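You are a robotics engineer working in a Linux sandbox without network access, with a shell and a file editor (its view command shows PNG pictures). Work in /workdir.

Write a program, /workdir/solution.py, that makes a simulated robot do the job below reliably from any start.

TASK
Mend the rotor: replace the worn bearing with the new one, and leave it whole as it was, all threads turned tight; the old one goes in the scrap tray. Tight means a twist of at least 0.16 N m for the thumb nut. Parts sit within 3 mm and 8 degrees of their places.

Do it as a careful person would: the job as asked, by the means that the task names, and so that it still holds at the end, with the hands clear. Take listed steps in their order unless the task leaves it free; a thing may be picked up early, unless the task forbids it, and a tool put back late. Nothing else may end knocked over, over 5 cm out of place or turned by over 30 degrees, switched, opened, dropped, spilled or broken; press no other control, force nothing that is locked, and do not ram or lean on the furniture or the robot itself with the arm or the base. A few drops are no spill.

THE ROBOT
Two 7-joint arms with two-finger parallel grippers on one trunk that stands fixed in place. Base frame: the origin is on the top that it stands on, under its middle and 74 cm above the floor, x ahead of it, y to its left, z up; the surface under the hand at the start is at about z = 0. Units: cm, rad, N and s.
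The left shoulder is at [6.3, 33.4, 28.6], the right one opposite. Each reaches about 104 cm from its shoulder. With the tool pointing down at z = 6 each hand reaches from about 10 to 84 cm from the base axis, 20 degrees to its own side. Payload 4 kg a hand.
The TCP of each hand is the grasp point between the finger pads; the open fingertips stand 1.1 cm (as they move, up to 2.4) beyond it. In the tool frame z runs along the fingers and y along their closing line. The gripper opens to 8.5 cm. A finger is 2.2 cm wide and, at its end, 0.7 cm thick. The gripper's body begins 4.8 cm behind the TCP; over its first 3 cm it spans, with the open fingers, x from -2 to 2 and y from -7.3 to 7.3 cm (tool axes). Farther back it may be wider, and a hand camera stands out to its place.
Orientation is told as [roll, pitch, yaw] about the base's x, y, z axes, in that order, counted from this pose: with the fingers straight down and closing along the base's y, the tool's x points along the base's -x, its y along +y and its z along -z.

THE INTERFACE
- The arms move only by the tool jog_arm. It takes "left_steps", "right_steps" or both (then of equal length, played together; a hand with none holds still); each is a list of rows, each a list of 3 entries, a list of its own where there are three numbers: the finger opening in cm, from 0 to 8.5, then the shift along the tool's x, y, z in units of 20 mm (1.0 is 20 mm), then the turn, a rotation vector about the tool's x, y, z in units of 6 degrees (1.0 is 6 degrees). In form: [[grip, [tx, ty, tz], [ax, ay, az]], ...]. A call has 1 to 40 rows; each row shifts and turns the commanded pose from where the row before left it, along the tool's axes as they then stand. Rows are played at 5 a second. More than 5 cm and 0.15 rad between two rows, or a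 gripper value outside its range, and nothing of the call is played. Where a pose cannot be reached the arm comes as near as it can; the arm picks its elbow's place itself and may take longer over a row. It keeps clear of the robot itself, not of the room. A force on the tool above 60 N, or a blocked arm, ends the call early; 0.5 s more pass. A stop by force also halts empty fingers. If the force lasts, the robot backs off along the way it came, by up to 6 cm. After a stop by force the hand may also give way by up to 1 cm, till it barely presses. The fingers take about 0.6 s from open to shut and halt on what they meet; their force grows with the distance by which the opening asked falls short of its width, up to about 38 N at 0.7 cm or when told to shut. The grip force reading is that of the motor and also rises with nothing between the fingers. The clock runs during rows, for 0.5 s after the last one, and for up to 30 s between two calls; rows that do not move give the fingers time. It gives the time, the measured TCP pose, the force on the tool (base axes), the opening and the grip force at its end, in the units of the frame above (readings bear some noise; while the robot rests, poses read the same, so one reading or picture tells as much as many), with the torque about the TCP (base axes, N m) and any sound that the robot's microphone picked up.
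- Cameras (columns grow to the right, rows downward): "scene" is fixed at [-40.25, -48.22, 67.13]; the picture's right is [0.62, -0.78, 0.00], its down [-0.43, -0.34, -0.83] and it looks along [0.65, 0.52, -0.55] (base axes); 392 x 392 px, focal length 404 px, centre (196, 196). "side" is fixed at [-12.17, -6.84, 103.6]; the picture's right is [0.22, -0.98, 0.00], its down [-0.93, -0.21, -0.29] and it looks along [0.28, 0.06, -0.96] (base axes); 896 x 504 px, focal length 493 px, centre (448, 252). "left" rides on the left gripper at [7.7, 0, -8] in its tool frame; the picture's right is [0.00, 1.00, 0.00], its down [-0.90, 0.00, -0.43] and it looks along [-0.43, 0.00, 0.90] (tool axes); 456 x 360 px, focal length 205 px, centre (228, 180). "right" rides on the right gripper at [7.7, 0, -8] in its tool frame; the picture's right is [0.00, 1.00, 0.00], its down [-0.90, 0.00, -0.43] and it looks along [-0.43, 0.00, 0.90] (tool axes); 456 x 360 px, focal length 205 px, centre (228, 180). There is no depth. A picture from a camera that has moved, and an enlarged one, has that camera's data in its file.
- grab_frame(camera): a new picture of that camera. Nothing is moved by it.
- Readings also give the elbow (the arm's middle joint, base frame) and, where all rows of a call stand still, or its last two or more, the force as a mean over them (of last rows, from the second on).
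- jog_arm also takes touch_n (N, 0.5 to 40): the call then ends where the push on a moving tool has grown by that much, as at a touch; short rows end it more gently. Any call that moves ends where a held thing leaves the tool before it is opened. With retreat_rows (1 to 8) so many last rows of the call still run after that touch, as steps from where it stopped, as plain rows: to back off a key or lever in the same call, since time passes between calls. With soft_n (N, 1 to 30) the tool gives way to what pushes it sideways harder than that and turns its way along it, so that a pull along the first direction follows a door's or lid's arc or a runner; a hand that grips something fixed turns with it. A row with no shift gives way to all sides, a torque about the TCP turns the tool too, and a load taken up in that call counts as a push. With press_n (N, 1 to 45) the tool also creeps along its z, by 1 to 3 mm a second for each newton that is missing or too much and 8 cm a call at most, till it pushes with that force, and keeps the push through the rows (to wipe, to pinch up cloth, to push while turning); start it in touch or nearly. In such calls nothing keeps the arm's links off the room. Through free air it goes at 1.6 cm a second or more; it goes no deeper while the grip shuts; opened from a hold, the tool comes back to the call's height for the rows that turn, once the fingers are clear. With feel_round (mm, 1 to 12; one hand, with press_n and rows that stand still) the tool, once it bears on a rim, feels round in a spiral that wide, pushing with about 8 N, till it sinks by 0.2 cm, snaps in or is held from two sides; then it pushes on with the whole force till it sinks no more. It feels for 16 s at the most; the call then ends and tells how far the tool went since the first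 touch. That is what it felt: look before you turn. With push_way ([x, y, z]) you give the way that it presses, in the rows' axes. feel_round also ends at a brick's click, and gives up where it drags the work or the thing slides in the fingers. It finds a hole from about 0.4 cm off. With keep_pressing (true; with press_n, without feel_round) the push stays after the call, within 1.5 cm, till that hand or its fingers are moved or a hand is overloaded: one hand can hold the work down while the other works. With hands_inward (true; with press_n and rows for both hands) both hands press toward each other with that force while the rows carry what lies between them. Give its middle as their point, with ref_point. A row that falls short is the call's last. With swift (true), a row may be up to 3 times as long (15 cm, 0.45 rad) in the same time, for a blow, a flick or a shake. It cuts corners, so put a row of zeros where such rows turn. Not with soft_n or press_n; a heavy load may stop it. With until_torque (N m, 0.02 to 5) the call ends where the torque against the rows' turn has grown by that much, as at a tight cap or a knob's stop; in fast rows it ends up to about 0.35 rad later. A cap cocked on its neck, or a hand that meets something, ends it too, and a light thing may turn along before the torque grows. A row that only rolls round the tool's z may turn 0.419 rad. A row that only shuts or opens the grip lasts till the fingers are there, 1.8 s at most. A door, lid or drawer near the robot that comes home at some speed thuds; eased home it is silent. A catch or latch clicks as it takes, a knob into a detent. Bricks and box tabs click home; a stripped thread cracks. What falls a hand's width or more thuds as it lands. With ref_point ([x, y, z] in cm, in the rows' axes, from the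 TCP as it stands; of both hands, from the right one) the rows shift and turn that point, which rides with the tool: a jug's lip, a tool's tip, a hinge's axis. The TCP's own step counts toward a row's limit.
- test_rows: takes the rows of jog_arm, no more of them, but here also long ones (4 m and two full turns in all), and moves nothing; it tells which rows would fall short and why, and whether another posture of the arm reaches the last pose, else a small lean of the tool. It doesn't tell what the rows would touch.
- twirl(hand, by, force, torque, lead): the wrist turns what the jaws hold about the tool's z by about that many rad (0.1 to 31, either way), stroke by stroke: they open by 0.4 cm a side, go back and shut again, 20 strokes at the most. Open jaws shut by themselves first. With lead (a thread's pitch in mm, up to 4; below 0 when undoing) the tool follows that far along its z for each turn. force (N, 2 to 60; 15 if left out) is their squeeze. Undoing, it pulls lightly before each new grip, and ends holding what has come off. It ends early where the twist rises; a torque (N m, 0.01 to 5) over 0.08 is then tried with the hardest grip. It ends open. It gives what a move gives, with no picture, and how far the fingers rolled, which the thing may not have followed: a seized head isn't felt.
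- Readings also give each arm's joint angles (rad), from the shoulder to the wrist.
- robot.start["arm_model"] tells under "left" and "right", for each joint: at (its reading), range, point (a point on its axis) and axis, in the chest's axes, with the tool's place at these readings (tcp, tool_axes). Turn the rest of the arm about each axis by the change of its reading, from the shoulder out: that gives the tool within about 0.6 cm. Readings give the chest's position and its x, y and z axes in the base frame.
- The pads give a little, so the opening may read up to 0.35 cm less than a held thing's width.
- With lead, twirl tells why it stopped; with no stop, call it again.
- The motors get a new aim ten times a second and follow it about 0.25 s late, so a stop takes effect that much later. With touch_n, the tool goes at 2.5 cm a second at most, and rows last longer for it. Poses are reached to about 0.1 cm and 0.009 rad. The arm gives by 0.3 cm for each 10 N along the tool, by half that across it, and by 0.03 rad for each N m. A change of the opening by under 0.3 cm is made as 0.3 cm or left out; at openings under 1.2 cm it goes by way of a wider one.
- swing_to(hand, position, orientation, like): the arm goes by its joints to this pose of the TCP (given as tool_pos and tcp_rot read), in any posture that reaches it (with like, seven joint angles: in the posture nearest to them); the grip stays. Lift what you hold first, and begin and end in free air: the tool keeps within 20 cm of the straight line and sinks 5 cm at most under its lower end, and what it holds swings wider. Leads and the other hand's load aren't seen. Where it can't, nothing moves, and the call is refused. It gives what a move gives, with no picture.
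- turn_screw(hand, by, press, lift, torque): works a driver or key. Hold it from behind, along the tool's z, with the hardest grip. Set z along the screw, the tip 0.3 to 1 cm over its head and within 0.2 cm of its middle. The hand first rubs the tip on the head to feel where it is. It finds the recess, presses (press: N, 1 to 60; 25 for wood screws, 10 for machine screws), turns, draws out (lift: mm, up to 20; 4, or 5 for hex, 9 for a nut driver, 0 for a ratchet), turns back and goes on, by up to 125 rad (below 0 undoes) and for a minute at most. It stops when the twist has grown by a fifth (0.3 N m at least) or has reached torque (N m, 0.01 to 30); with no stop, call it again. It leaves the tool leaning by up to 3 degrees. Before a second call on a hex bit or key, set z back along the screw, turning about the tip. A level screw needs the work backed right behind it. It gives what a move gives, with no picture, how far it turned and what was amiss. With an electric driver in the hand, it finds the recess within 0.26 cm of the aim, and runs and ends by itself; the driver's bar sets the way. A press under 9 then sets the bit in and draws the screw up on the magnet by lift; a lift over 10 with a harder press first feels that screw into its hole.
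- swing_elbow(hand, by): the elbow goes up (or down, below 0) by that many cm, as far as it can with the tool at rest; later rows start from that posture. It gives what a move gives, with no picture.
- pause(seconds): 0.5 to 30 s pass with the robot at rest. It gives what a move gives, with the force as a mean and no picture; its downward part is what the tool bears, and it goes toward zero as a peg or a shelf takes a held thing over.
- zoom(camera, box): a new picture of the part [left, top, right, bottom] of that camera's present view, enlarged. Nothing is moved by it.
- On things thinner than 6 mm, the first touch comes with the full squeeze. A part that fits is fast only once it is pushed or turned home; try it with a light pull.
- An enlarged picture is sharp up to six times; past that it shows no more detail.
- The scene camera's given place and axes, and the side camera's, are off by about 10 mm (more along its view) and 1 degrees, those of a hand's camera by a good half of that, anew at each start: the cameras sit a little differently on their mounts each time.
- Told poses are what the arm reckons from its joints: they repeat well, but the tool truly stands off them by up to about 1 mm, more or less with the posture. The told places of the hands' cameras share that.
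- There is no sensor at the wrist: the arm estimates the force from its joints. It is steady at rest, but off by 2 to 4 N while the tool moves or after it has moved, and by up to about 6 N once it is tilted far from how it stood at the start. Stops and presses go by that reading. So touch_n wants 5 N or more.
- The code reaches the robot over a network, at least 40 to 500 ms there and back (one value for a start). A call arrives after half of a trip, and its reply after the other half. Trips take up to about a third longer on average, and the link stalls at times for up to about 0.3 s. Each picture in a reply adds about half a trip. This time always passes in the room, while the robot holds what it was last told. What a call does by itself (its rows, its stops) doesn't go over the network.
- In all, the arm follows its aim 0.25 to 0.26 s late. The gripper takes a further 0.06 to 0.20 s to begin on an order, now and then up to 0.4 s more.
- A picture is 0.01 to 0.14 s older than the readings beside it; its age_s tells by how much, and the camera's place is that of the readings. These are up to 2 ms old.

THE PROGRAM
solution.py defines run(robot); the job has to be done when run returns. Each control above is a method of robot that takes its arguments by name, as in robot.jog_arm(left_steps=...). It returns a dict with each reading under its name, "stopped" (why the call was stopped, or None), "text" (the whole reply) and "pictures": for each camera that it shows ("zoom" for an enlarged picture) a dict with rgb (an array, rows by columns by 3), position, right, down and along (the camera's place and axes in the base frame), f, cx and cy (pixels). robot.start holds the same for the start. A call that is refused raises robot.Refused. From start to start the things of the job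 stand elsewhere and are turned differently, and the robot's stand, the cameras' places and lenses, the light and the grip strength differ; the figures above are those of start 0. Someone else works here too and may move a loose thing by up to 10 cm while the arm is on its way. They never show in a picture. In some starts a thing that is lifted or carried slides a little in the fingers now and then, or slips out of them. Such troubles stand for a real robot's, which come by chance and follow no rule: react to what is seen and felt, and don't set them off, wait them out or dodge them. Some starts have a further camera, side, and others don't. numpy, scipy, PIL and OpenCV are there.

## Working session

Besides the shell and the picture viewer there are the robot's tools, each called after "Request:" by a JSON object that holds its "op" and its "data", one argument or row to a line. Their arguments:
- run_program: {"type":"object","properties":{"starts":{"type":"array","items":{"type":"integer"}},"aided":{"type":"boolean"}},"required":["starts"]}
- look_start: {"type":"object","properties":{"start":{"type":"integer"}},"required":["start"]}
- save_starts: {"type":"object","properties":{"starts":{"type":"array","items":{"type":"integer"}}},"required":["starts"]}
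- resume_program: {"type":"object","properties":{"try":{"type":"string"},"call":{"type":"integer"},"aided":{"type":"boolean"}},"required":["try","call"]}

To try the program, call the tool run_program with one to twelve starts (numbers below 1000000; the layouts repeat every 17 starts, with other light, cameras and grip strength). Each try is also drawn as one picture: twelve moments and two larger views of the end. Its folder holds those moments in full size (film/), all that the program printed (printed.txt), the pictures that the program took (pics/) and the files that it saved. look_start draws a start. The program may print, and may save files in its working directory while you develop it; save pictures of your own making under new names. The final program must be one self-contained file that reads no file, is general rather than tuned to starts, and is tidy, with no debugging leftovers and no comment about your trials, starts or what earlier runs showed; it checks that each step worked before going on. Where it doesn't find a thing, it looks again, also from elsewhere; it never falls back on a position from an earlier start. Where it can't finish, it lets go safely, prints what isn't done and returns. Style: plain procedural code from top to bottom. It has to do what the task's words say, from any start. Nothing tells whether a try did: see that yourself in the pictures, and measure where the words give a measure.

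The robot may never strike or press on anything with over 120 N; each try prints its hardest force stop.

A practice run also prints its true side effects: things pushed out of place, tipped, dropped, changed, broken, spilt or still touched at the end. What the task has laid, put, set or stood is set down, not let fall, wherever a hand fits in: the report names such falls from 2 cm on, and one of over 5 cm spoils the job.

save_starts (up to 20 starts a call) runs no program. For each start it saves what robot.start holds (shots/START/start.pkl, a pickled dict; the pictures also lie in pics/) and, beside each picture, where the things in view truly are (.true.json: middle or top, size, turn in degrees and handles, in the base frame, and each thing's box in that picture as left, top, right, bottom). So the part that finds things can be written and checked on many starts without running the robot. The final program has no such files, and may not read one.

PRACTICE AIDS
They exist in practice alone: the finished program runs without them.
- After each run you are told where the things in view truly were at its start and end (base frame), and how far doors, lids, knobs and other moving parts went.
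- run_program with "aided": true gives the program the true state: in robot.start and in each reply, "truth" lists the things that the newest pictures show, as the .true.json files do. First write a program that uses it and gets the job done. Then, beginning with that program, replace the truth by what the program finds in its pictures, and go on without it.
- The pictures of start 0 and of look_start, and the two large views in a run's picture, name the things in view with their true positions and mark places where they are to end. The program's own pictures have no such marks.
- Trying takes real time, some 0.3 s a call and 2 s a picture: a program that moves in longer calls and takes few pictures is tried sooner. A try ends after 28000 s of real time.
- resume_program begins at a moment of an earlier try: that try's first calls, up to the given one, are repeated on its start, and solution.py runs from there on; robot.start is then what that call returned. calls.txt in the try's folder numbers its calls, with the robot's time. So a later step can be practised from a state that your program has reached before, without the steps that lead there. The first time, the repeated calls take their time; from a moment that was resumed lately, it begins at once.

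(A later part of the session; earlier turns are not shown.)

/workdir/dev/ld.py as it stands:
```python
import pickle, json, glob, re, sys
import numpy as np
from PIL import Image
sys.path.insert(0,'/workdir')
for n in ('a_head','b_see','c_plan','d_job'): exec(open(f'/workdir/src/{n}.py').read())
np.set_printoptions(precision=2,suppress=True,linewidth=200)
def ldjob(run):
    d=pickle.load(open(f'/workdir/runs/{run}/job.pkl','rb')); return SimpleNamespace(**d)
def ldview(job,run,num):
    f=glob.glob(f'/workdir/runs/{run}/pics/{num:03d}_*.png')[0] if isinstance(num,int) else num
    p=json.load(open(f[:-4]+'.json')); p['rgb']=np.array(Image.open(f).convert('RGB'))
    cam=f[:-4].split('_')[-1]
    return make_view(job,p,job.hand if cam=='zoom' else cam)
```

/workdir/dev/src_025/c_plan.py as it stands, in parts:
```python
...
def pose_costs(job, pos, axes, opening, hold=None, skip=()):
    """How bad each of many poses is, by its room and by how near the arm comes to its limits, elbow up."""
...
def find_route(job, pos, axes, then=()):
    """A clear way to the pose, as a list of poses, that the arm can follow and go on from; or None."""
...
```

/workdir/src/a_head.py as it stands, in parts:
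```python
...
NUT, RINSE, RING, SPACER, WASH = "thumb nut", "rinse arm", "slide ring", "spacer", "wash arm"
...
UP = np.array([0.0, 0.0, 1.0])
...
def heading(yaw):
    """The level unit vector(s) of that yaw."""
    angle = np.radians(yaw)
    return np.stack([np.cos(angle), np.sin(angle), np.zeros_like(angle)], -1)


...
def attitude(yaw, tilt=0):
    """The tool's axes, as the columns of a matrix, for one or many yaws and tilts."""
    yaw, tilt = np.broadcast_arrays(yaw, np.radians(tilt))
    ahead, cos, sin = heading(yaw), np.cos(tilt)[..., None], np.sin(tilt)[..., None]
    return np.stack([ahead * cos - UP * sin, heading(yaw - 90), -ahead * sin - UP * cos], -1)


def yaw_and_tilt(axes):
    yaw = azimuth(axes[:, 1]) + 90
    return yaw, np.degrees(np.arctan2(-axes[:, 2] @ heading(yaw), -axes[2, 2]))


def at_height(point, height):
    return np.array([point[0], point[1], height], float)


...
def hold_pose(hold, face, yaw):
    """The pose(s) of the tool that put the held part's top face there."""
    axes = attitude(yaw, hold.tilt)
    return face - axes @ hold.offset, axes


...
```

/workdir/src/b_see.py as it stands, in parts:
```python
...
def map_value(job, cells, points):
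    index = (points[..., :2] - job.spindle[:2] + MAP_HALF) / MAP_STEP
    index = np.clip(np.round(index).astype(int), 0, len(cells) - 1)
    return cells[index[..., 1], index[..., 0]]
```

View /workdir/runs/025_start131/film.png

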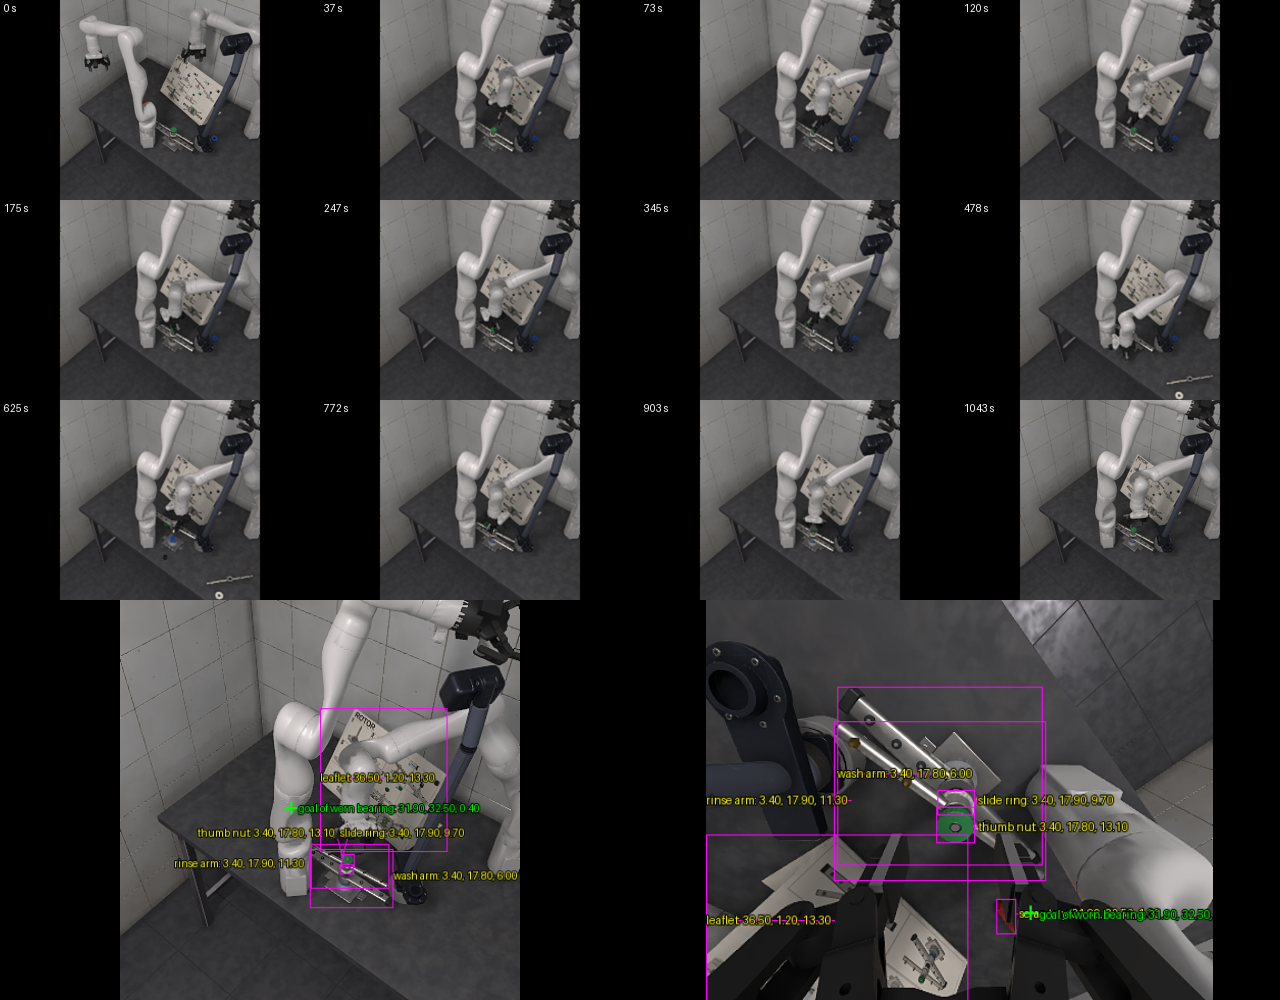

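```bash
cd /workdir && grep -n -B9 -A14 'left the tool' runs/025_start122/log.txt | grep -v elbow | cut -c1-200; for r in runs/025_start*; do echo "== $r"; grep -E '!!|REFUSED|-> False' $r/log.txt | grep -v 'nut_is_free\|torque grew\|feel_table' | cut -c1-210 | head; done
```

```text
381- 780.5 #485  carry(wash arm, mount)
382- 780.5 #485    take(wash arm)
383- 780.5 #485      pick(wash arm)
384- 780.5 #486          approach(<hold wash arm t-18 a3.6 s0>, [ 4.64 13.14  2.6 ], [149.96], [wash arm]) -> 149.96 q=[ 1.06  0.52 -0.23  1.84 -0.95  0.5   1.66]
385- 780.5 #486        choose_hold(wash arm, <place [ 4.64 13.14  2.6 ] 150.0>, [wash arm]) -> <hold wash arm t-18 a3.6 s0> 
386- 786.4 #490        approach(<hold wash arm t-18 a3.6 s0>, [ 4.64 13.14  2.6 ], [149.96], [wash arm], 3.20) -> 149.96 q=[ 0.98  0.51 -0.29  2.36 -0.13  0.54  2.54]
387- 786.4 #491        find_face(<view left>, wash arm, [ 4.64 13.14  2.6 ], 1.50) -> [ 4.61 13.21  2.6 ] 
388- 786.4 #492        arm_yaw([<view left>], wash arm, [ 4.61 13.21  2.6 ], 149.96, 12) -> 149.96 
389- 792.2 #495        grip(<hold wash arm t-18 a3.6 s0>) -> True p=[ 8.13 11.08  3.02] F=[ 0.   0.1 -1.3] M=[0.08 0.11 0.15] w=3.35 g=30.9 
390: 793.5 #496           !! jog_arm ['stopped in row 4 (left hand): the held thing left the tool; the commanded pose is now the measured one']
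391- 793.5 #496    find_again()
392- 795.0 #497      locate(wash arm, [[ 4.63 13.22 12.32]], 149.78)
393- 798.6 #502        find_face(<view left>, wash arm, [ 4.63 13.22  2.6 ], 13) -> [ 5.06 13.94  2.6 ] 
394- 798.6 #502        arm_yaw([<view left>], wash arm, [ 5.06 13.94  2.6 ], 149.78) -> 153.28 
395- 798.6 #502    take(wash arm)
396- 798.6 #502      pick(wash arm)
397- 798.6 #503          approach(<hold wash arm t-18 a3.6 s0>, [ 5.06 13.94  2.6 ], [153.28], [wash arm]) -> 153.28 q=[ 1.03 -0.13 -0.43  2.2  -0.07  1.07  2.51]
398- 798.6 #503        choose_hold(wash arm, <place [ 5.06 13.94  2.6 ] 153.3>, [wash arm]) -> <hold wash arm t-18 a3.6 s0> 
399- 802.2 #506        approach(<hold wash arm t-18 a3.6 s0>, [ 5.06 13.94  2.6 ], [153.28], [wash arm], 3.20) -> 153.28 q=[ 0.95  0.5  -0.26  2.39 -0.16  0.51  2.57]
400- 802.2 #507        find_face(<view left>, wash arm, [ 5.06 13.94  2.6 ], 1.50) -> [ 5.09 13.92  2.6 ] 
401- 802.2 #508        arm_yaw([<view left>], wash arm, [ 5.09 13.92  2.6 ], 153.28, 12) -> 153.28 
402- 808.1 #511        grip(<hold wash arm t-18 a3.6 s0>) -> True p=[ 8.67 12.12  3.03] F=[ 0.2 -0.2 -0.9] M=[ 0.05 -0.01 -0.04] w=3.35 g=30.2 
403- 810.3 #512    mount()
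404- 810.3 #513        approach(<hold wash arm t-18 a3.6 s0>, [ 10.47 -24.88   7.3 ], [-45.], [rotor]) -> -45.00 q=[ 0.89  0.11 -0.29  2.21 -0.19  1.06  2.54]
--
462- 917.2 #577    take(rinse arm)
463- 917.2 #577      pick(rinse arm)
464- 917.2 #578          approach(<hold rinse arm t-30 a0 s202>, [ 42.44 -36.95   2.  ], [-53.03], [rinse arm]) -> -53.03 q=[ 1.15  0.51 -0.08  1.85 -1.06  0.55  1.74]
465- 917.2 #578        choose_hold(rinse arm, <place [ 42.44 -36.95   2.  ] -255.0>, [rinse arm]) -> <hold rinse arm t-30 a0 s202> 
467- 927.5 #583        approach(<hold rinse arm t-30 a0 s202>, [ 42.44 -36.95   2.  ], [-53.03], [rinse arm], 3.20) -> -53.03 q=[ 1.24  1.04  0.26  1.1  -0.21  0.5  -0.08]
468- 927.5 #584        find_face(<view left>, rinse arm, [ 42.44 -36.95   2.  ], 1.50) -> [ 42.44 -36.87   2.  ] 
469- 927.5 #585        arm_yaw([<view left>], rinse arm, [ 42.44 -36.87   2.  ], -255.03, 12) -> -253.53 
470- 933.8 #588        grip(<hold rinse arm t-30 a0 s202>) -> True p=[ 41.97 -36.25   2.98] F=[ 0.  -0.4 -1.7] M=[-0.03 -0.15  0.2 ] w=3.35 g=31.3 
471: 935.7 #589           !! jog_arm ['stopped in row 6 (left hand): the held thing left the tool; the commanded pose is now the measured one']
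472- 935.7 #589    find_again()
473- 937.1 #590      locate(rinse arm, [[ 42.42 -36.83  16.18]], -253.60)
474- 941.3 #595        find_face(<view left>, rinse arm, [ 42.42 -36.83   2.  ], 13) -> [ 41.48 -37.17   2.  ] 
475- 941.3 #595        arm_yaw([<view left>], rinse arm, [ 41.48 -37.17   2.  ], -253.60) -> -250.60 
476- 941.3 #595    take(rinse arm)
477- 941.3 #595      pick(rinse arm)
478- 941.3 #596          approach(<hold rinse arm t-30 a0 s202>, [ 41.48 -37.17   2.  ], [-48.6], [rinse arm]) -> -48.60 q=[ 1.36  0.64  0.34  1.29 -0.14  0.81 -0.15]
479- 941.3 #596        choose_hold(rinse arm, <place [ 41.48 -37.17   2.  ] -250.6>, [rinse arm]) -> <hold rinse arm t-30 a0 s202> 
480- 944.9 #599        approach(<hold rinse arm t-30 a0 s202>, [ 41.48 -37.17   2.  ], [-48.6], [rinse arm], 3.20) -> -48.60 q=[ 1.31  1.06  0.33  1.09 -0.22  0.53 -0.21]
481- 944.9 #600        find_face(<view left>, rinse arm, [ 41.48 -37.17   2.  ], 1.50) -> [ 41.46 -37.18   2.  ] 
482- 944.9 #601        arm_yaw([<view left>], rinse arm, [ 41.46 -37.18   2.  ], -250.60, 12) -> -251.10 
483- 950.9 #604        grip(<hold rinse arm t-30 a0 s202>) -> True p=[ 41.03 -36.61   3.06] F=[ 1.   0.3 -2. ] M=[-0.19  0.19  0.1 ] w=3.35 g=30.9 
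484- 952.7 #605    mount()
485- 952.7 #606        approach(<hold rinse arm t-30 a0 s202>, [ 10.47 -24.88  12.1 ], [182.], [rotor]) -> 182.00 q=[ 1.3   0.9   0.34  0.97 -0.17  0.79 -0.21]
== runs/025_start106
== runs/025_start107
 604.8 #346             !! jog_arm ['left hand out of reach, approached as far as the arm can: row 3 (row 3: the arm would meet the other arm; short by 0.3 cm and 0.0 rad)']
== runs/025_start108
== runs/025_start109
== runs/025_start110
== runs/025_start111
== runs/025_start114
 562.0 #399      centre_over_spindle(<(24,)>) -> False p=[ 3.55 -8.34 19.58] F=[ 0.1  0.7 -0.5] M=[-0.1  -0.09  0.03] w=4.2 g=37.5 
 562.0 #400      end mount -> False 
== runs/025_start115
== runs/025_start118
   1.9 #1           !! jog_arm ['head pan, tilt: [-0.536, 1.182]']
   5.9 #2           !! jog_arm ['right hand out of reach, approached as far as the arm can: row 14 (row 14: the arm would meet the other arm; short by 0.6 cm and 0.017 rad)', 'head pan, tilt: [-0.536, 1.182]']
   7.4 #3         !! jog_arm ['head pan, tilt: [-0.536, 1.182]']
  19.6 #22        !! jog_arm ['head pan, tilt: [-0.536, 1.182]']
  21.5 #23        !! jog_arm ['head pan, tilt: [-0.536, 1.182]']
  27.1 #27        !! jog_arm ['head pan, tilt: [-0.536, 1.182]']
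  29.3 #28        !! jog_arm ['head pan, tilt: [-0.536, 1.182]']
  30.5 #29        !! jog_arm ['head pan, tilt: [-0.536, 1.182]']
  35.9 #33        !! jog_arm ['head pan, tilt: [-0.536, 1.182]']
  38.0 #34        !! jog_arm ['head pan, tilt: [-0.536, 1.182]']
== runs/025_start122
 793.5 #496           !! jog_arm ['stopped in row 4 (left hand): the held thing left the tool; the commanded pose is now the measured one']
 935.7 #589           !! jog_arm ['stopped in row 6 (left hand): the held thing left the tool; the commanded pose is now the measured one']
 971.7 #618      end mount -> False 
1051.6 #662           !! jog_arm ['the left tool went since the first touch: [0.04, 0.05, -0.09]']
1055.0 #664        end slide_on -> False 
1055.0 #664      end start_nut -> False 
== runs/025_start131
 366.9 #293           !! jog_arm ['stopped in row 8 (right hand): the arm was blocked; the commanded pose is now the measured one']
 391.0 #308             !! jog_arm ['right hand out of reach, approached as far as the arm can: row 3 (row 3: joint 4 at its end (1 is at the shoulder); short by 0.6 cm and 0.0 rad)']
 392.5 #310           !! jog_arm ['right hand out of reach, approached as far as the arm can: row 1 (row 1: joint 4 at its end (1 is at the shoulder); short by 1.1 cm and 0.0 rad)']
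 559.4 #421      centre_over_spindle(<(24,)>) -> False p=[ 3.6  -8.18 19.52] F=[-1.8  0.  -2.8] M=[-0.09 -0.14  0.27] w=4.2 g=29.6 
 559.4 #422      end mount -> False 
 768.2 #566           !! jog_arm ['the right tool went since the first touch: [0.13, -0.13, -0.64]', 'stopped in row 1 (right hand): it sank and bears again, or is held from two sides; the commanded pose is now
 772.2 #569        end slide_on -> False 
 773.4 #571      end mount -> False 
== runs/025_start132
 533.5 #313        grip(<hold new bearing t-30 a0 s0>) -> False p=[ 22.09 -20.71   3.87] F=[ 1.5  4.1 -0.6] M=[-0.64  0.11 -0.08] w=5.47 g=0.0 
 555.2 #328        grip(<hold new bearing t-30 a0 s0>) -> False p=[ 21.2  -20.74   3.83] F=[-0.4  3.2  0. ] M=[-0.44  0.02 -0.03] w=5.52 g=0.1 
 576.3 #343        grip(<hold new bearing t-30 a0 s0>) -> False p=[ 22.19 -20.91   3.85] F=[ 0.3  4.8 -1.3] M=[-0.73  0.09  0.01] w=5.52 g=0.0 
 597.5 #358        grip(<hold new bearing t-30 a0 s0>) -> False p=[ 22.1  -21.19   3.77] F=[ 0.5  5.3 -1. ] M=[-0.73  0.   -0.08] w=5.52 g=0.1 
 618.7 #373        grip(<hold new bearing t-30 a0 s0>) -> False p=[ 21.26 -21.37   3.82] F=[ 1.1  4.2 -0.9] M=[-0.63  0.19 -0.03] w=5.47 g=0.1 
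 639.4 #388        grip(<hold new bearing t-30 a0 s0>) -> False p=[ 20.83 -21.49   3.84] F=[ 1.8  5.6 -1.1] M=[-0.87  0.18 -0.16] w=5.52 g=0.1 
```

```bash
cd /workdir && awk '$1>=340 && $1<=425' runs/025_start131/log.txt | cut -c1-260; echo ......; awk '$1>=745 && $1<=830' runs/025_start131/log.txt | cut -c1-230
```

```text
 340.0 #276      lower(2.62) -> -0.01 p=[17.42 19.9   2.61] F=[-2.3  0.9  0.4] M=[-0.34 -0.07  0.1 ] w=3.32 g=29.8 
 341.0 #277      let_go() -> None Mz=0.09 thumb nut: 
 342.9 #278      end lay_aside -> True 
 342.9 #278  carry(rinse arm, lay_aside)
 342.9 #278    take(rinse arm)
 342.9 #278      pick(rinse arm)
 342.9 #279          approach(<hold rinse arm t0 a0 s180>, [ 3.44 17.84 12.1 ], [227.5], [rotor]) -> 227.50 q=[ 1.4   0.63  0.09  1.33 -0.06  1.19  2.1 ]
 342.9 #279        choose_hold(rinse arm, <place [ 3.44 17.84 12.1 ] 47.5>, [rotor]) -> <hold rinse arm t0 a0 s180> 
 345.5 #282        approach(<hold rinse arm t0 a0 s180>, [ 3.44 17.84 12.1 ], [227.5], [rotor], 3.20) -> 227.50 q=[ 1.59  0.6  -0.05  1.51  0.03  1.02  2.32]
 345.5 #283        arm_yaw([<view right>], rinse arm, [ 3.44 17.84 12.1 ], 47.50, 12) -> 46.00 
 349.8 #286        grip(<hold rinse arm t0 a0 s180>) -> True p=[ 3.4  17.82 12.84] F=[-3.   0.6  1.9] M=[-0.41 -0.3   0.04] w=3.4 g=30.0 
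 353.3 #287    lay_aside()
 361.6 #291           elbow [5.6, -8.1, 62.5] -> [13.89, -11.31, 63.7] dp [-0.   -0.   -0.03] dt 2.4 [ 1.61  0.62  0.59  1.44 -0.36  1.19  0.41] [ 1.25  0.58 -0.02  1.43  0.01  1.13  0.11] []
 366.9 #293           !! jog_arm ['stopped in row 8 (right hand): the arm was blocked; the commanded pose is now the measured one']
 382.8 #304      approach(<hold rinse arm t0 a0 s180>, [19.44 33.84  2.  ], [300.], [rinse arm], 3.30) -> 300.00 q=[ 1.49  1.15  0.38  0.74 -0.36  1.3  -2.27]
 385.9 #306      lower(2.77) -> 1.58 p=[19.46 33.93  4.35] F=[-1.6  2.5 -1.7] M=[-0.66 -0.08  0.06] w=3.4 g=30.0 
 388.4 #307        approach(<hold rinse arm t0 a0 s180>, [-24.56 -10.16   2.  ], [240.], [rinse arm]) -> None q=[ 1.45  1.06  0.39  0.48 -0.34  1.63 -2.33]
 391.0 #308             !! jog_arm ['right hand out of reach, approached as far as the arm can: row 3 (row 3: joint 4 at its end (1 is at the shoulder); short by 0.6 cm and 0.0 rad)']
 391.0 #309        approach(<hold rinse arm t0 a0 s180>, [-24.56 -10.16   2.  ], [435.], [rinse arm]) -> 435.00 q=[ 1.38  1.16  0.4   0.04 -0.39  1.95 -2.41]
 391.0 #309      choose_spot(<hold rinse arm t0 a0 s180>) -> True <place [-24.56 -10.16   2.  ] 255.0>
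 392.5 #310           !! jog_arm ['right hand out of reach, approached as far as the arm can: row 1 (row 1: joint 4 at its end (1 is at the shoulder); short by 1.1 cm and 0.0 rad)']
 402.1 #315           elbow [5.01, -43.51, 69.29] -> [10.0, -41.31, 69.58] dp [-0.01  0.01 -0.05] dt 2.0 [ 1.42 -0.25 -0.46  2.36 -0.13  1.   -0.48] [ 1.96 -0.22 -0.05  2.37 -0.02  0.99 -0.68] ['stops so far: 1']
 405.4 #317      approach(<hold rinse arm t0 a0 s180>, [-24.56 -10.16   2.  ], [435.], [rinse arm], 3.30) -> 435.00 q=[ 2.28  0.59 -0.29  2.05  0.33  0.55 -1.51]
 410.1 #320      lower(2.77) -> 0.36 p=[-24.44  -9.97   3.13] F=[-2.6  1.8  1. ] M=[-0.34 -0.27  0.02] w=3.32 g=29.6 
 411.0 #321      let_go() -> None Mz=0.01 rinse arm: 
 412.8 #322      end lay_aside -> True 
 412.8 #322  carry(slide ring, lay_aside)
 412.8 #322    take(slide ring)
 412.8 #322      pick(slide ring)
 412.8 #322          approach(<hold slide ring t0 a0 s0>, [ 3.44 17.84 10.1 ], <(24,)>, [rotor]) -> None q=[ 2.18  0.34 -0.41  1.88  0.17  0.96 -1.37]
 422.3 #328          approach(<hold slide ring t0 a0 s0>, [ 3.44 17.84 10.1 ], <(24,)>, [rotor]) -> 30.00 q=[ 1.65  0.43  0.02  1.4  -0.01  1.31 -0.33]
 422.3 #328        choose_hold(slide ring, <place [ 3.44 17.84 10.1 ] 0.0>, [rotor]) -> <hold slide ring t0 a0 s0> 
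......
 751.1 #559             elbow [13.41, -9.81, 62.9] -> [6.51, -10.7, 64.31] dp [ 0.08 -0.03 -0.02] dt 1.9 [ 1.29  0.62 -0.54  1.45  0.33  1.16  1.95] [ 1.57  0.56 -0.07  1.46  0.04  1.12  2.2 ] ['stops so far: 1']
 752.6 #561        approach(<hold rinse arm t0 a0 s180>, [ 3.44 17.84 12.1 ], [227.5], [rotor], 99) -> 227.50 q=[ 1.56  0.57 -0.1   1.45  0.06  1.13  2.29]
 752.6 #562        find_face(<view right>, rinse arm, [ 3.58 17.66 18.69], 1.00) -> [ 3.45 17.42 18.69] 
 753.9 #563      centre_over_spindle([227.5]) -> True p=[ 3.5  18.02 17.5 ] F=[-1.5 -1.7  0.9] M=[-0.4  -0.2  -0.35] w=3.32 g=29.7 
 753.9 #563      slide_on([ 3.44 17.84 12.1 ], 0.60)
 757.1 #565        lower(12.87) -> 2.23 p=[ 3.38 18.12 15.1 ] F=[-1.   1.  -0.5] M=[-0.37 -0.08  0.08] w=3.32 g=29.8 
 768.2 #566           !! jog_arm ['the right tool went since the first touch: [0.13, -0.13, -0.64]', 'stopped in row 1 (right hand): it sank and bears again, or is held from two sides; the commanded pose is now the measured one']
 772.2 #569        lower(12.87) -> 0.92 p=[ 3.55 17.99 13.79] F=[-1.1  1.8 -1.7] M=[-0.5  -0.11 -0.01] w=3.32 g=29.8 
 772.2 #569        end slide_on -> False 
 773.4 #571        approach(<hold rinse arm t0 a0 s180>, [ 3.44 17.84 12.1 ], [227.5], [rotor]) -> 227.50 q=[ 1.51  0.59 -0.16  1.44  0.09  1.14  2.24]
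 773.4 #571      choose_hold(rinse arm, <place [ 3.44 17.84 12.1 ] 47.5>, [rotor]) -> <hold rinse arm t0 a0 s180> 
 773.4 #571      end mount -> False 
 773.4 #571    lay_aside()
 788.0 #580      approach(<hold rinse arm t0 a0 s180>, [-24.56 -10.16   2.  ], [435.], [rinse arm], 3.30) -> 435.00 q=[ 2.32  0.58 -0.25  2.04  0.27  0.55 -1.45]
 791.8 #582      lower(2.77) -> 0.08 p=[-24.61 -10.1    2.85] F=[-0.4  2.8  0. ] M=[-0.46  0.09  0.25] w=3.28 g=29.7 
 792.7 #583      let_go() -> None Mz=0.24 rinse arm: 
 794.8 #584      end lay_aside -> True 
 794.8 #584    take(rinse arm)
 794.8 #584      pick(rinse arm)
 794.8 #585          approach(<hold rinse arm t0 a0 s180>, [-24.61 -10.1    2.  ], [74.92], [rinse arm]) -> 74.92 q=[ 2.22  0.33 -0.36  1.88  0.14  0.96 -1.33]
 794.8 #585        choose_hold(rinse arm, <place [-24.61 -10.1    2.  ] -105.1>, [rinse arm]) -> <hold rinse arm t0 a0 s180> 
 797.2 #588        approach(<hold rinse arm t0 a0 s180>, [-24.61 -10.1    2.  ], [74.92], [rinse arm], 3.20) -> 74.92 q=[ 2.31  0.59 -0.26  2.04  0.28  0.55 -1.46]
 797.2 #589        find_face(<view right>, rinse arm, [-24.61 -10.1    2.  ], 1.50) -> [-24.53  -9.95   2.  ] 
 797.2 #590        arm_yaw([<view right>], rinse arm, [-24.53  -9.95   2.  ], -105.08, 12) -> -93.08 
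 801.9 #593        grip(<hold rinse arm t0 a0 s180>) -> True p=[-24.57  -9.87   2.83] F=[-1.9  1.3  0.2] M=[-0.37 -0.18  0.15] w=3.4 g=29.3 
 804.0 #594    mount()
 804.0 #594        approach(<hold rinse arm t0 a0 s180>, [ 3.44 17.84 12.1 ], [227.5], [rotor]) -> None q=[ 2.14  0.34 -0.45  1.88  0.18  0.96 -1.16]
 813.2 #600        approach(<hold rinse arm t0 a0 s180>, [ 3.44 17.84 12.1 ], [227.5], [rotor]) -> 227.50 q=[ 1.84  0.48  0.27  1.32 -0.13  1.35 -1.31]
 813.2 #600      choose_hold(rinse arm, <place [ 3.44 17.84 12.1 ] 47.5>, [rotor]) -> <hold rinse arm t0 a0 s180> 
 824.2 #605             elbow [13.2, -9.79, 62.89] -> [6.39, -10.67, 64.3] dp [-0.01  0.02  0.07] dt 2.2 [ 1.29  0.62 -0.53  1.45  0.33  1.16  1.96] [ 1.58  0.56 -0.06  1.46  0.04  1.12  2.19] ['stops so far: 1']
 825.7 #607        approach(<hold rinse arm t0 a0 s180>, [ 3.44 17.84 12.1 ], [227.5], [rotor], 99) -> 227.50 q=[ 1.55  0.57 -0.1   1.45  0.06  1.12  2.3 ]
 825.7 #608        find_face(<view right>, rinse arm, [ 3.43 17.82 18.65], 1.00) -> [ 3.39 17.69 18.65] 
 826.9 #609      centre_over_spindle([227.5]) -> True p=[ 3.4  17.89 17.52] F=[-2.6  3.2 -3.1] M=[-0.55 -0.09  0.31] w=3.4 g=29.4 
 826.9 #609      slide_on([ 3.44 17.84 12.1 ], 0.60)
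```

```bash
cd /workdir && awk '$1>=952 && $1<=1000' runs/025_start122/log.txt | cut -c1-230; echo ....; awk '$1>=596 && $1<=606' runs/025_start107/log.txt | cut -c1-230; echo ....;  awk '$1>=580 && $1<=680' runs/024_start96/log.txt | grep -v 'approach\|choose_hold' | cut -c1-200
```

```text
 952.7 #605    mount()
 952.7 #606        approach(<hold rinse arm t-30 a0 s202>, [ 10.47 -24.88  12.1 ], [182.], [rotor]) -> 182.00 q=[ 1.3   0.9   0.34  0.97 -0.17  0.79 -0.21]
 952.7 #606      choose_hold(rinse arm, <place [ 10.47 -24.88  12.1 ] -20.0>, [rotor]) -> <hold rinse arm t-30 a0 s202> 
 959.3 #609             elbow [27.79, 11.77, 57.71] -> [22.9, 8.91, 58.6] dp [ 0.01 -0.05 -0.02] dt 1.8 [ 0.79  0.81 -0.43  1.2  -0.2   0.96  1.26] [ 0.98  0.78 -0.05  1.2  -0.52  1.03  1.45] []
 962.9 #611        approach(<hold rinse arm t-30 a0 s202>, [ 10.47 -24.88  12.1 ], [182.], [rotor], 99) -> 182.00 q=[ 1.12  0.84 -0.23  1.08 -0.35  1.37  1.92]
 962.9 #612        find_face(<view left>, rinse arm, [ 10.44 -24.91  18.6 ], 1.00) -> [ 10.43 -24.85  18.6 ] 
 964.4 #613      centre_over_spindle([182.]) -> True p=[ 11.17 -24.9   17.76] F=[-0.9  0.3 -1.4] M=[-0.11  0.01  0.1 ] w=3.28 g=31.0 
 964.4 #613      slide_on([ 10.47 -24.88  12.1 ], 0.60)
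 969.0 #615        lower(13.11) -> 0.08 p=[ 11.17 -24.92  13.19] F=[-1.6 -0.5 -0.1] M=[ 0.12 -0.03  0.13] w=3.28 g=31.0 
 969.0 #615        end slide_on -> True 
 970.3 #616      let_go() -> None Mz=0.14 rinse arm: 
 971.7 #618      arm_yaw([<view left>], rinse arm, [ 10.47 -24.88  12.1 ], -20.00, 20) -> -13.50 
 971.7 #618      end mount -> False 
 971.7 #618    take(rinse arm)
 971.7 #618      pick(rinse arm)
 971.7 #619          approach(<hold rinse arm t-30 a0 s202>, [ 10.47 -24.88  12.1 ], [188.5], [rotor]) -> 188.50 q=[ 1.11  0.85 -0.25  1.08 -0.33  1.37  1.9 ]
 971.7 #619        choose_hold(rinse arm, <place [ 10.47 -24.88  12.1 ] -13.5>, [rotor]) -> <hold rinse arm t-30 a0 s202> 
 974.9 #622        approach(<hold rinse arm t-30 a0 s202>, [ 10.47 -24.88  12.1 ], [188.5], [rotor], 3.20) -> 188.50 q=[ 1.1   0.85 -0.24  1.19 -0.36  1.23  1.87]
 974.9 #623        arm_yaw([<view left>], rinse arm, [ 10.47 -24.88  12.1 ], -13.50, 12) -> -13.50 
 979.6 #626        grip(<hold rinse arm t-30 a0 s202>) -> True p=[ 11.12 -24.74  13.13] F=[-0.1  0.3 -0.2] M=[0.15 0.08 0.19] w=3.35 g=30.8 
 983.0 #627    mount()
 983.0 #628        approach(<hold rinse arm t-30 a0 s202>, [ 10.47 -24.88  12.1 ], [182.], [rotor]) -> 182.00 q=[ 1.11  0.81 -0.23  1.15 -0.36  1.29  1.84]
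 983.0 #628      choose_hold(rinse arm, <place [ 10.47 -24.88  12.1 ] -20.0>, [rotor]) -> <hold rinse arm t-30 a0 s202> 
 985.4 #631        approach(<hold rinse arm t-30 a0 s202>, [ 10.47 -24.88  12.1 ], [182.], [rotor], 99) -> 182.00 q=[ 1.11  0.85 -0.25  1.07 -0.33  1.38  1.9 ]
 985.4 #632        find_face(<view left>, rinse arm, [ 10.47 -24.86  18.47], 1.00) -> [ 10.45 -24.82  18.47] 
 986.9 #633      centre_over_spindle([182.]) -> True p=[ 11.12 -24.84  17.66] F=[-0.5  0.1 -3.8] M=[0.18 0.22 0.03] w=3.35 g=30.8 
 986.9 #633      slide_on([ 10.47 -24.88  12.1 ], 0.60)
 991.6 #635        lower(13.11) -> 0.03 p=[ 11.08 -24.86  13.14] F=[-0.3  0.5 -0.2] M=[ 0.24 -0.1   0.17] w=3.35 g=30.5 
 991.6 #635        end slide_on -> True 
 992.7 #636      let_go() -> None Mz=0.18 rinse arm: 
 994.0 #638      arm_yaw([<view left>], rinse arm, [ 10.47 -24.88  12.1 ], -20.00, 20) -> -20.50 
 994.0 #638      end mount -> True 
 994.0 #638  carry(thumb nut, start_nut)
 994.0 #638    take(thumb nut)
 994.0 #638      pick(thumb nut)
 994.0 #639          approach(<hold thumb nut t-40 a0 s0>, [ 30.48 -16.96   1.7 ], <(24,)>, [thumb nut]) -> 0.00 q=[ 1.1   0.86 -0.28  1.06 -0.3   1.38  1.89]
 994.0 #639        choose_hold(thumb nut, <place [ 30.48 -16.96   1.7 ] -0.4>, [thumb nut]) -> <hold thumb nut t-40 a0 s0> 
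....
 599.3 #342        grip(<hold spacer t0 a0 s0>) -> True p=[ 27.84 -30.96   2.94] F=[0.5 0.  1.4] M=[-0.06 -0.03 -0.11] w=2.6 g=31.6 
 601.7 #343    mount()
 601.7 #344        approach(<hold spacer t0 a0 s0>, [ 9.82 -4.91  9.3 ], <(24,)>, [rotor]) -> 300.00 q=[ 1.31  1.03  0.28  0.54 -0.24  1.59  0.15]
 601.7 #344      choose_hold(spacer, <place [ 9.82 -4.91  9.3 ] 0.0>, [rotor]) -> <hold spacer t0 a0 s0> 
 604.8 #346             !! jog_arm ['left hand out of reach, approached as far as the arm can: row 3 (row 3: the arm would meet the other arm; short by 0.3 cm and 0.0 rad)']
....
 582.9 #371        lower(10.28) -> 0.07 p=[ 9.85 -5.06 10.35] F=[-0.7  0.6  2.3] M=[-0.13 -0.09 -0.01] w=2.6 g=35.9 
 582.9 #371        end slide_on -> True 
 584.1 #372      let_go() -> None Mz=-0.01 spacer: 
 585.7 #373      end mount -> True 
 585.7 #373  carry(slide ring, mount)
 585.7 #373    take(slide ring)
 585.7 #373      pick(slide ring)
 589.8 #378        find_face(<view left>, slide ring, [ 17.88 -25.1    0.8 ], 1.50) -> [ 17.92 -25.     0.8 ] 
 595.1 #381        grip(<hold slide ring t0 a0 s0>) -> True p=[ 17.95 -24.95   2.37] F=[0.8 1.4 1.2] M=[-0.14  0.17 -0.07] w=3.84 g=35.8 
 597.2 #382    mount()
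 600.7 #387        find_face(<view left>, slide ring, [ 9.96 -5.   17.95], 1.00) -> [10.07 -5.09 18.48] 
 600.7 #387      centre_over_spindle(<(24,)>) -> False p=[ 9.96 -5.01 19.52] F=[ 1.2  0.4 -0.5] M=[-0.02  0.14 -0.09] w=3.84 g=35.8 
 600.7 #388      end mount -> False 
 600.7 #388    lay_aside()
 609.9 #393      lower(2.37) -> -0.02 p=[ 17.68 -25.19   2.35] F=[1.  0.5 0.5] M=[-0.1   0.09 -0.03] w=3.84 g=35.8 
 611.0 #394      let_go() -> None Mz=-0.02 slide ring: 
 613.1 #395      end lay_aside -> True 
 613.1 #395    take(slide ring)
 613.1 #395      pick(slide ring)
 616.1 #400        find_face(<view left>, slide ring, [ 17.68 -25.2    0.8 ], 1.50) -> [ 17.7  -25.12   0.8 ] 
 622.1 #403        grip(<hold slide ring t0 a0 s0>) -> True p=[ 17.7  -25.05   2.35] F=[0.5 0.3 0.4] M=[-0.04 -0.01 -0.09] w=3.89 g=35.7 
 624.3 #404    mount()
 627.9 #409        find_face(<view left>, slide ring, [ 9.88 -5.   17.86], 1.00) -> [10.26 -5.42 17.86] 
 627.9 #409      centre_over_spindle(<(24,)>) -> False p=[ 9.87 -5.   19.43] F=[-0.8  0.   0.7] M=[-0.09 -0.23 -0.13] w=3.84 g=34.5 
 627.9 #410      end mount -> False 
 627.9 #410    lay_aside()
 636.9 #415      lower(2.37) -> -0.04 p=[ 17.91 -25.02   2.33] F=[1.6 1.8 0.9] M=[-0.26  0.23 -0.11] w=3.84 g=34.2 
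 638.1 #416      let_go() -> None Mz=-0.11 slide ring: 
 640.2 #417      end lay_aside -> True 
 640.2 #417    take(slide ring)
 640.2 #417      pick(slide ring)
 643.1 #422        find_face(<view left>, slide ring, [ 17.91 -25.02   0.8 ], 1.50) -> [ 17.98 -25.1    0.8 ] 
 648.7 #425        grip(<hold slide ring t0 a0 s0>) -> True p=[ 17.92 -25.08   2.36] F=[ 1.1  0.2 -0.4] M=[ 0.    0.21 -0.13] w=3.89 g=36.3 
 650.8 #426    mount()
 654.4 #431        find_face(<view left>, slide ring, [ 9.92 -5.04 17.91], 1.00) -> [10.03 -5.13 17.91] 
 656.5 #432      centre_over_spindle(<(24,)>) -> True p=[ 9.81 -5.   17.14] F=[-0.3  1.4  0.4] M=[-0.25 -0.05  0.03] w=3.89 g=35.5 
 656.5 #432      slide_on([ 9.88 -5.07 10.1 ], 0.60)
 661.6 #434        lower(11.67) -> -0.06 p=[ 9.86 -5.07 11.61] F=[0.5 0.2 0.5] M=[-0.1   0.14  0.02] w=3.89 g=36.0 
 661.6 #434        end slide_on -> True 
 662.9 #435      let_go() -> None Mz=0.01 slide ring: 
 664.4 #436      end mount -> True 
 664.4 #436  carry(rinse arm, mount)
 664.4 #436    take(rinse arm)
 664.4 #436      pick(rinse arm)
 672.4 #442        find_face(<view left>, rinse arm, [ 25.85 -29.15   2.  ], 1.50) -> [ 25.87 -29.14   2.  ] 
 672.4 #443        arm_yaw([<view left>], rinse arm, [ 25.87 -29.14   2.  ], -75.44, 12) -> -75.44 
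 677.9 #446        grip(<hold rinse arm t0 a0 s0>) -> True p=[ 25.9  -29.16   2.72] F=[-0.7 -0.8  0.6] M=[ 0.12 -0.15  0.03] w=3.4 g=35.8 
 680.0 #447    mount()
```

```bash
cd /workdir && sed -n 285,312p runs/025_start131/calls.txt | tr '\n' ';'; cat > /tmp/t3.py <<'E'
exec(open('/workdir/dev/ld.py').read())
job=ldjob('025_start131')
print({k:(v.face,v.yaw) for k,v in job.spots.items()}, job.parked['left'].joints, job.reply['left_tool_pos'], job.reply['left_elbow'], job.reply['left_joint angles'])
job.places[NUT]=job.spots[NUT]; del job.places[RINSE]
job.held=job.holds[RINSE]
job.pos=np.array([3.4,17.82,19.5]); job.axes=attitude(226.,0)
job.reply['right_joint angles']=[1.59,0.6,-0.05,1.51,0.03,1.02,2.32]
def in_reach(j,p): return True
pos,axes=hold_pose(job.held,job.spots[RINSE].face,300.)
r=find_route(job,at_height(pos,19.5),axes)
for i,(p,a) in enumerate(r):
    y,t=yaw_and_tilt(a); c=pose_costs(job,p[None],a[None],3.4,job.held)[0]
    ends=[p+s*13.5*heading(y) for s in(1,-1)]
    print(i+1,p,round(y),round(t),'cost %.1f'%c,'span %.1f'%np.linalg.norm(p+31*UP-at_height(job.bases['right'],28.6)),'ends',ends[0][:2],ends[1][:2],'to left base %.1f'%min(np.linalg.norm((q-job.bases['left'])[:2]) for q in np.linspace(*ends,30)),'big %.1f'%min(map_value(job,job.big_room,q) for q in np.linspace(*ends,30)))
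E
python3 /tmp/t3.py; ls runs/025_start131/film
```

```text
285 348.1 s jog_arm;286 349.8 s jog_arm;287 353.3 s jog_arm;288 354.1 s test_rows;289 356.8 s jog_arm;290 359.2 s jog_arm;291 361.6 s swing_to;292 364.2 s jog_arm;293 366.9 s jog_arm;294 367.4 s test_rows;295 370.1 s jog_arm;296 372.6 s jog_arm;297 373.8 s jog_arm;298 374.6 s jog_arm;299 374.6 s grab_frame;300 375.2 s test_rows;301 377.8 s jog_arm;302 380.4 s jog_arm;303 381.5 s jog_arm;304 382.8 s jog_arm;305 384.6 s jog_arm;306 385.9 s jog_arm;307 388.4 s jog_arm;308 391.0 s jog_arm;309 391.6 s test_rows;310 392.5 s jog_arm;311 393.1 s test_rows;312 396.2 s jog_arm;{'wash arm': (array([23.44, 15.84,  2.6 ]), np.float64(30.0)), 'rinse arm': (array([19.44, 33.84,  2.  ]), np.float64(120.0)), 'thumb nut': (array([17.44, 19.84,  1.7 ]), np.float64(0.0)), 'slide ring': (array([-32.56,  -2.16,   0.8 ]), np.float64(0.0)), 'spacer': (array([-6.56, 23.84,  2.  ]), np.float64(0.0))} [-0.32 -0.24 -1.    0.58 -1.12  1.46 -2.15] [-3.28, -11.99, 88.89] [-4.11, 30.72, 69.4] [-0.305, -0.237, -0.993, 0.583, -1.119, 1.456, -2.147]
1 [ 4.49 16.73 19.5 ] 218 0 cost 0.2 span 54.3 ends [-6.11  8.37] [15.09 25.09] to left base 11.9 big 20.3
2 [ 5.57 15.65 19.5 ] 211 0 cost 0.0 span 53.3 ends [-6.06  8.79] [17.2  22.51] to left base 14.7 big 18.1
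3 [ 6.64 14.58 19.5 ] 203 0 cost 0.0 span 52.4 ends [-5.8   9.34] [19.09 19.81] to left base 17.3 big 15.0
4 [ 7.76 13.62 19.5 ] 195 0 cost 0.0 span 51.5 ends [-5.28 10.11] [20.79 17.13] to left base 19.2 big 12.0
5 [ 9.04 12.87 19.5 ] 187 0 cost 0.0 span 50.9 ends [-4.35 11.15] [22.43 14.6 ] to left base 20.4 big 9.0
6 [10.59 12.46 19.5 ] 180 0 cost 0.0 span 50.7 ends [-2.91 12.55] [24.09 12.37] to left base 20.5 big 6.1
7 [12.07 12.11 19.5 ] 172 0 cost 0.2 span 50.5 ends [-1.29 14.01] [25.44 10.21] to left base 19.8 big 3.6
8 [13.53 11.8  19.5 ] 164 0 cost 4.1 span 50.4 ends [ 0.54 15.48] [26.51  8.11] to left base 18.4 big 1.4
9 [14.92 11.54 19.5 ] 156 0 cost 12.4 span 50.4 ends [ 2.54 16.94] [27.29  6.14] to left base 16.4 big -0.8
10 [16.08 11.52 19.5 ] 149 0 cost 20.5 span 50.6 ends [ 4.54 18.53] [27.61  4.5 ] to left base 14.6 big -1.5
11 [17.06 11.67 19.5 ] 141 0 cost 20.5 span 50.9 ends [ 6.57 20.17] [27.54  3.17] to left base 12.9 big -1.5
12 [17.63 12.24 19.5 ] 133 0 cost 20.5 span 51.6 ends [ 8.38 22.07] [26.87  2.41] to left base 11.2 big -1.5
13 [18.19 12.81 19.5 ] 126 0 cost 20.5 span 52.2 ends [10.35 23.8 ] [26.04  1.82] to left base 10.2 big -1.5
14 [18.76 13.38 19.5 ] 118 0 cost 20.5 span 52.8 ends [12.47 25.32] [25.06  1.43] to left base 10.1 big -1.5
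15 [19.33 13.94 19.5 ] 110 0 cost 20.5 span 53.5 ends [14.7  26.62] [23.96  1.26] to left base 10.8 big -1.5
16 [19.9  14.51 19.5 ] 102 0 cost 17.4 span 54.1 ends [17.02 27.7 ] [22.78  1.32] to left base 12.2 big -1.5
17 [20.47 15.08 19.5 ] 95 0 cost 16.2 span 54.8 ends [19.39 28.53] [21.55  1.62] to left base 14.1 big -1.0
18 [21.04 15.65 19.5 ] 87 0 cost 10.6 span 55.4 ends [21.77 29.13] [20.3   2.17] to left base 16.2 big -0.1
19 [21.6  16.21 19.5 ] 79 0 cost 5.2 span 56.1 ends [24.15 29.47] [19.06  2.96] to left base 18.5 big 1.0
20 [22.17 16.78 19.5 ] 71 0 cost 1.4 span 56.7 ends [26.48 29.58] [17.87  3.99] to left base 20.5 big 2.3
21 [22.74 17.35 19.5 ] 64 0 cost 0.1 span 57.4 ends [28.73 29.45] [16.75  5.25] to left base 22.0 big 4.1
22 [23.31 17.92 19.5 ] 56 0 cost 0.0 span 58.0 ends [30.87 29.1 ] [15.75  6.73] to left base 22.8 big 5.9
23 [23.88 18.48 19.5 ] 48 0 cost 0.0 span 58.7 ends [32.87 28.55] [14.88  8.42] to left base 23.0 big 7.7
24 [24.45 19.05 19.5 ] 40 0 cost 0.0 span 59.4 ends [34.71 27.82] [14.18 10.29] to left base 22.6 big 9.9
25 [25.02 19.62 19.5 ] 33 0 cost 0.0 span 60.1 ends [36.37 26.92] [13.66 12.31] to left base 21.6 big 11.5
26 [25.58 20.19 19.5 ] 25 0 cost 0.0 span 60.7 ends [37.82 25.9 ] [13.35 14.48] to left base 19.9 big 9.9
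27 [25.74 21.17 19.5 ] 17 0 cost 0.0 span 61.7 ends [38.63 25.18] [12.85 17.15] to left base 17.3 big 9.0
28 [25.72 22.33 19.5 ] 10 0 cost 0.0 span 62.7 ends [39.03 24.57] [12.4  20.08] to left base 14.4 big 8.1
29 [25.46 23.72 19.5 ] 2 0 cost 0.0 span 63.8 ends [38.96 24.15] [11.97 23.28] to left base 11.4 big 8.1
30 [25.15 25.17 19.5 ] -6 0 cost 0.0 span 65.0 ends [38.58 23.78] [11.72 26.55] to left base 8.6 big 7.9
31 [24.8  26.65 19.5 ] -14 0 cost 1.2 span 66.3 ends [37.92 23.47] [11.68 29.83] to left base 6.5 big 7.8
32 [24.39 28.2  19.5 ] -21 0 cost 2.6 span 67.5 ends [36.96 23.28] [11.81 33.12] to left base 5.8 big 8.4
33 [23.64 29.48 19.5 ] -29 0 cost 2.3 span 68.5 ends [35.44 22.92] [11.84 36.04] to left base 6.6 big 8.8
34 [22.68 30.6  19.5 ] -37 0 cost 1.4 span 69.3 ends [33.49 22.51] [11.87 38.69] to left base 8.2 big 9.5
35 [21.61 31.67 19.5 ] -45 0 cost 1.5 span 70.0 ends [31.23 22.2 ] [11.99 41.14] to left base 10.0 big 10.6
36 [20.53 32.75 19.5 ] -52 0 cost 1.9 span 70.8 ends [28.79 22.07] [12.27 43.43] to left base 11.3 big 11.5
37 [19.44 33.84 19.5 ] -60 0 cost 4.7 span 71.6 ends [26.19 22.15] [12.69 45.53] to left base 12.1 big 13.2
00_0s.png
01_37s.png
02_73s.png
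03_120s.png
04_175s.png
05_247s.png
06_345s.png
07_478s.png
08_625s.png
09_772s.png
10_903s.png
11_1043s.png
```

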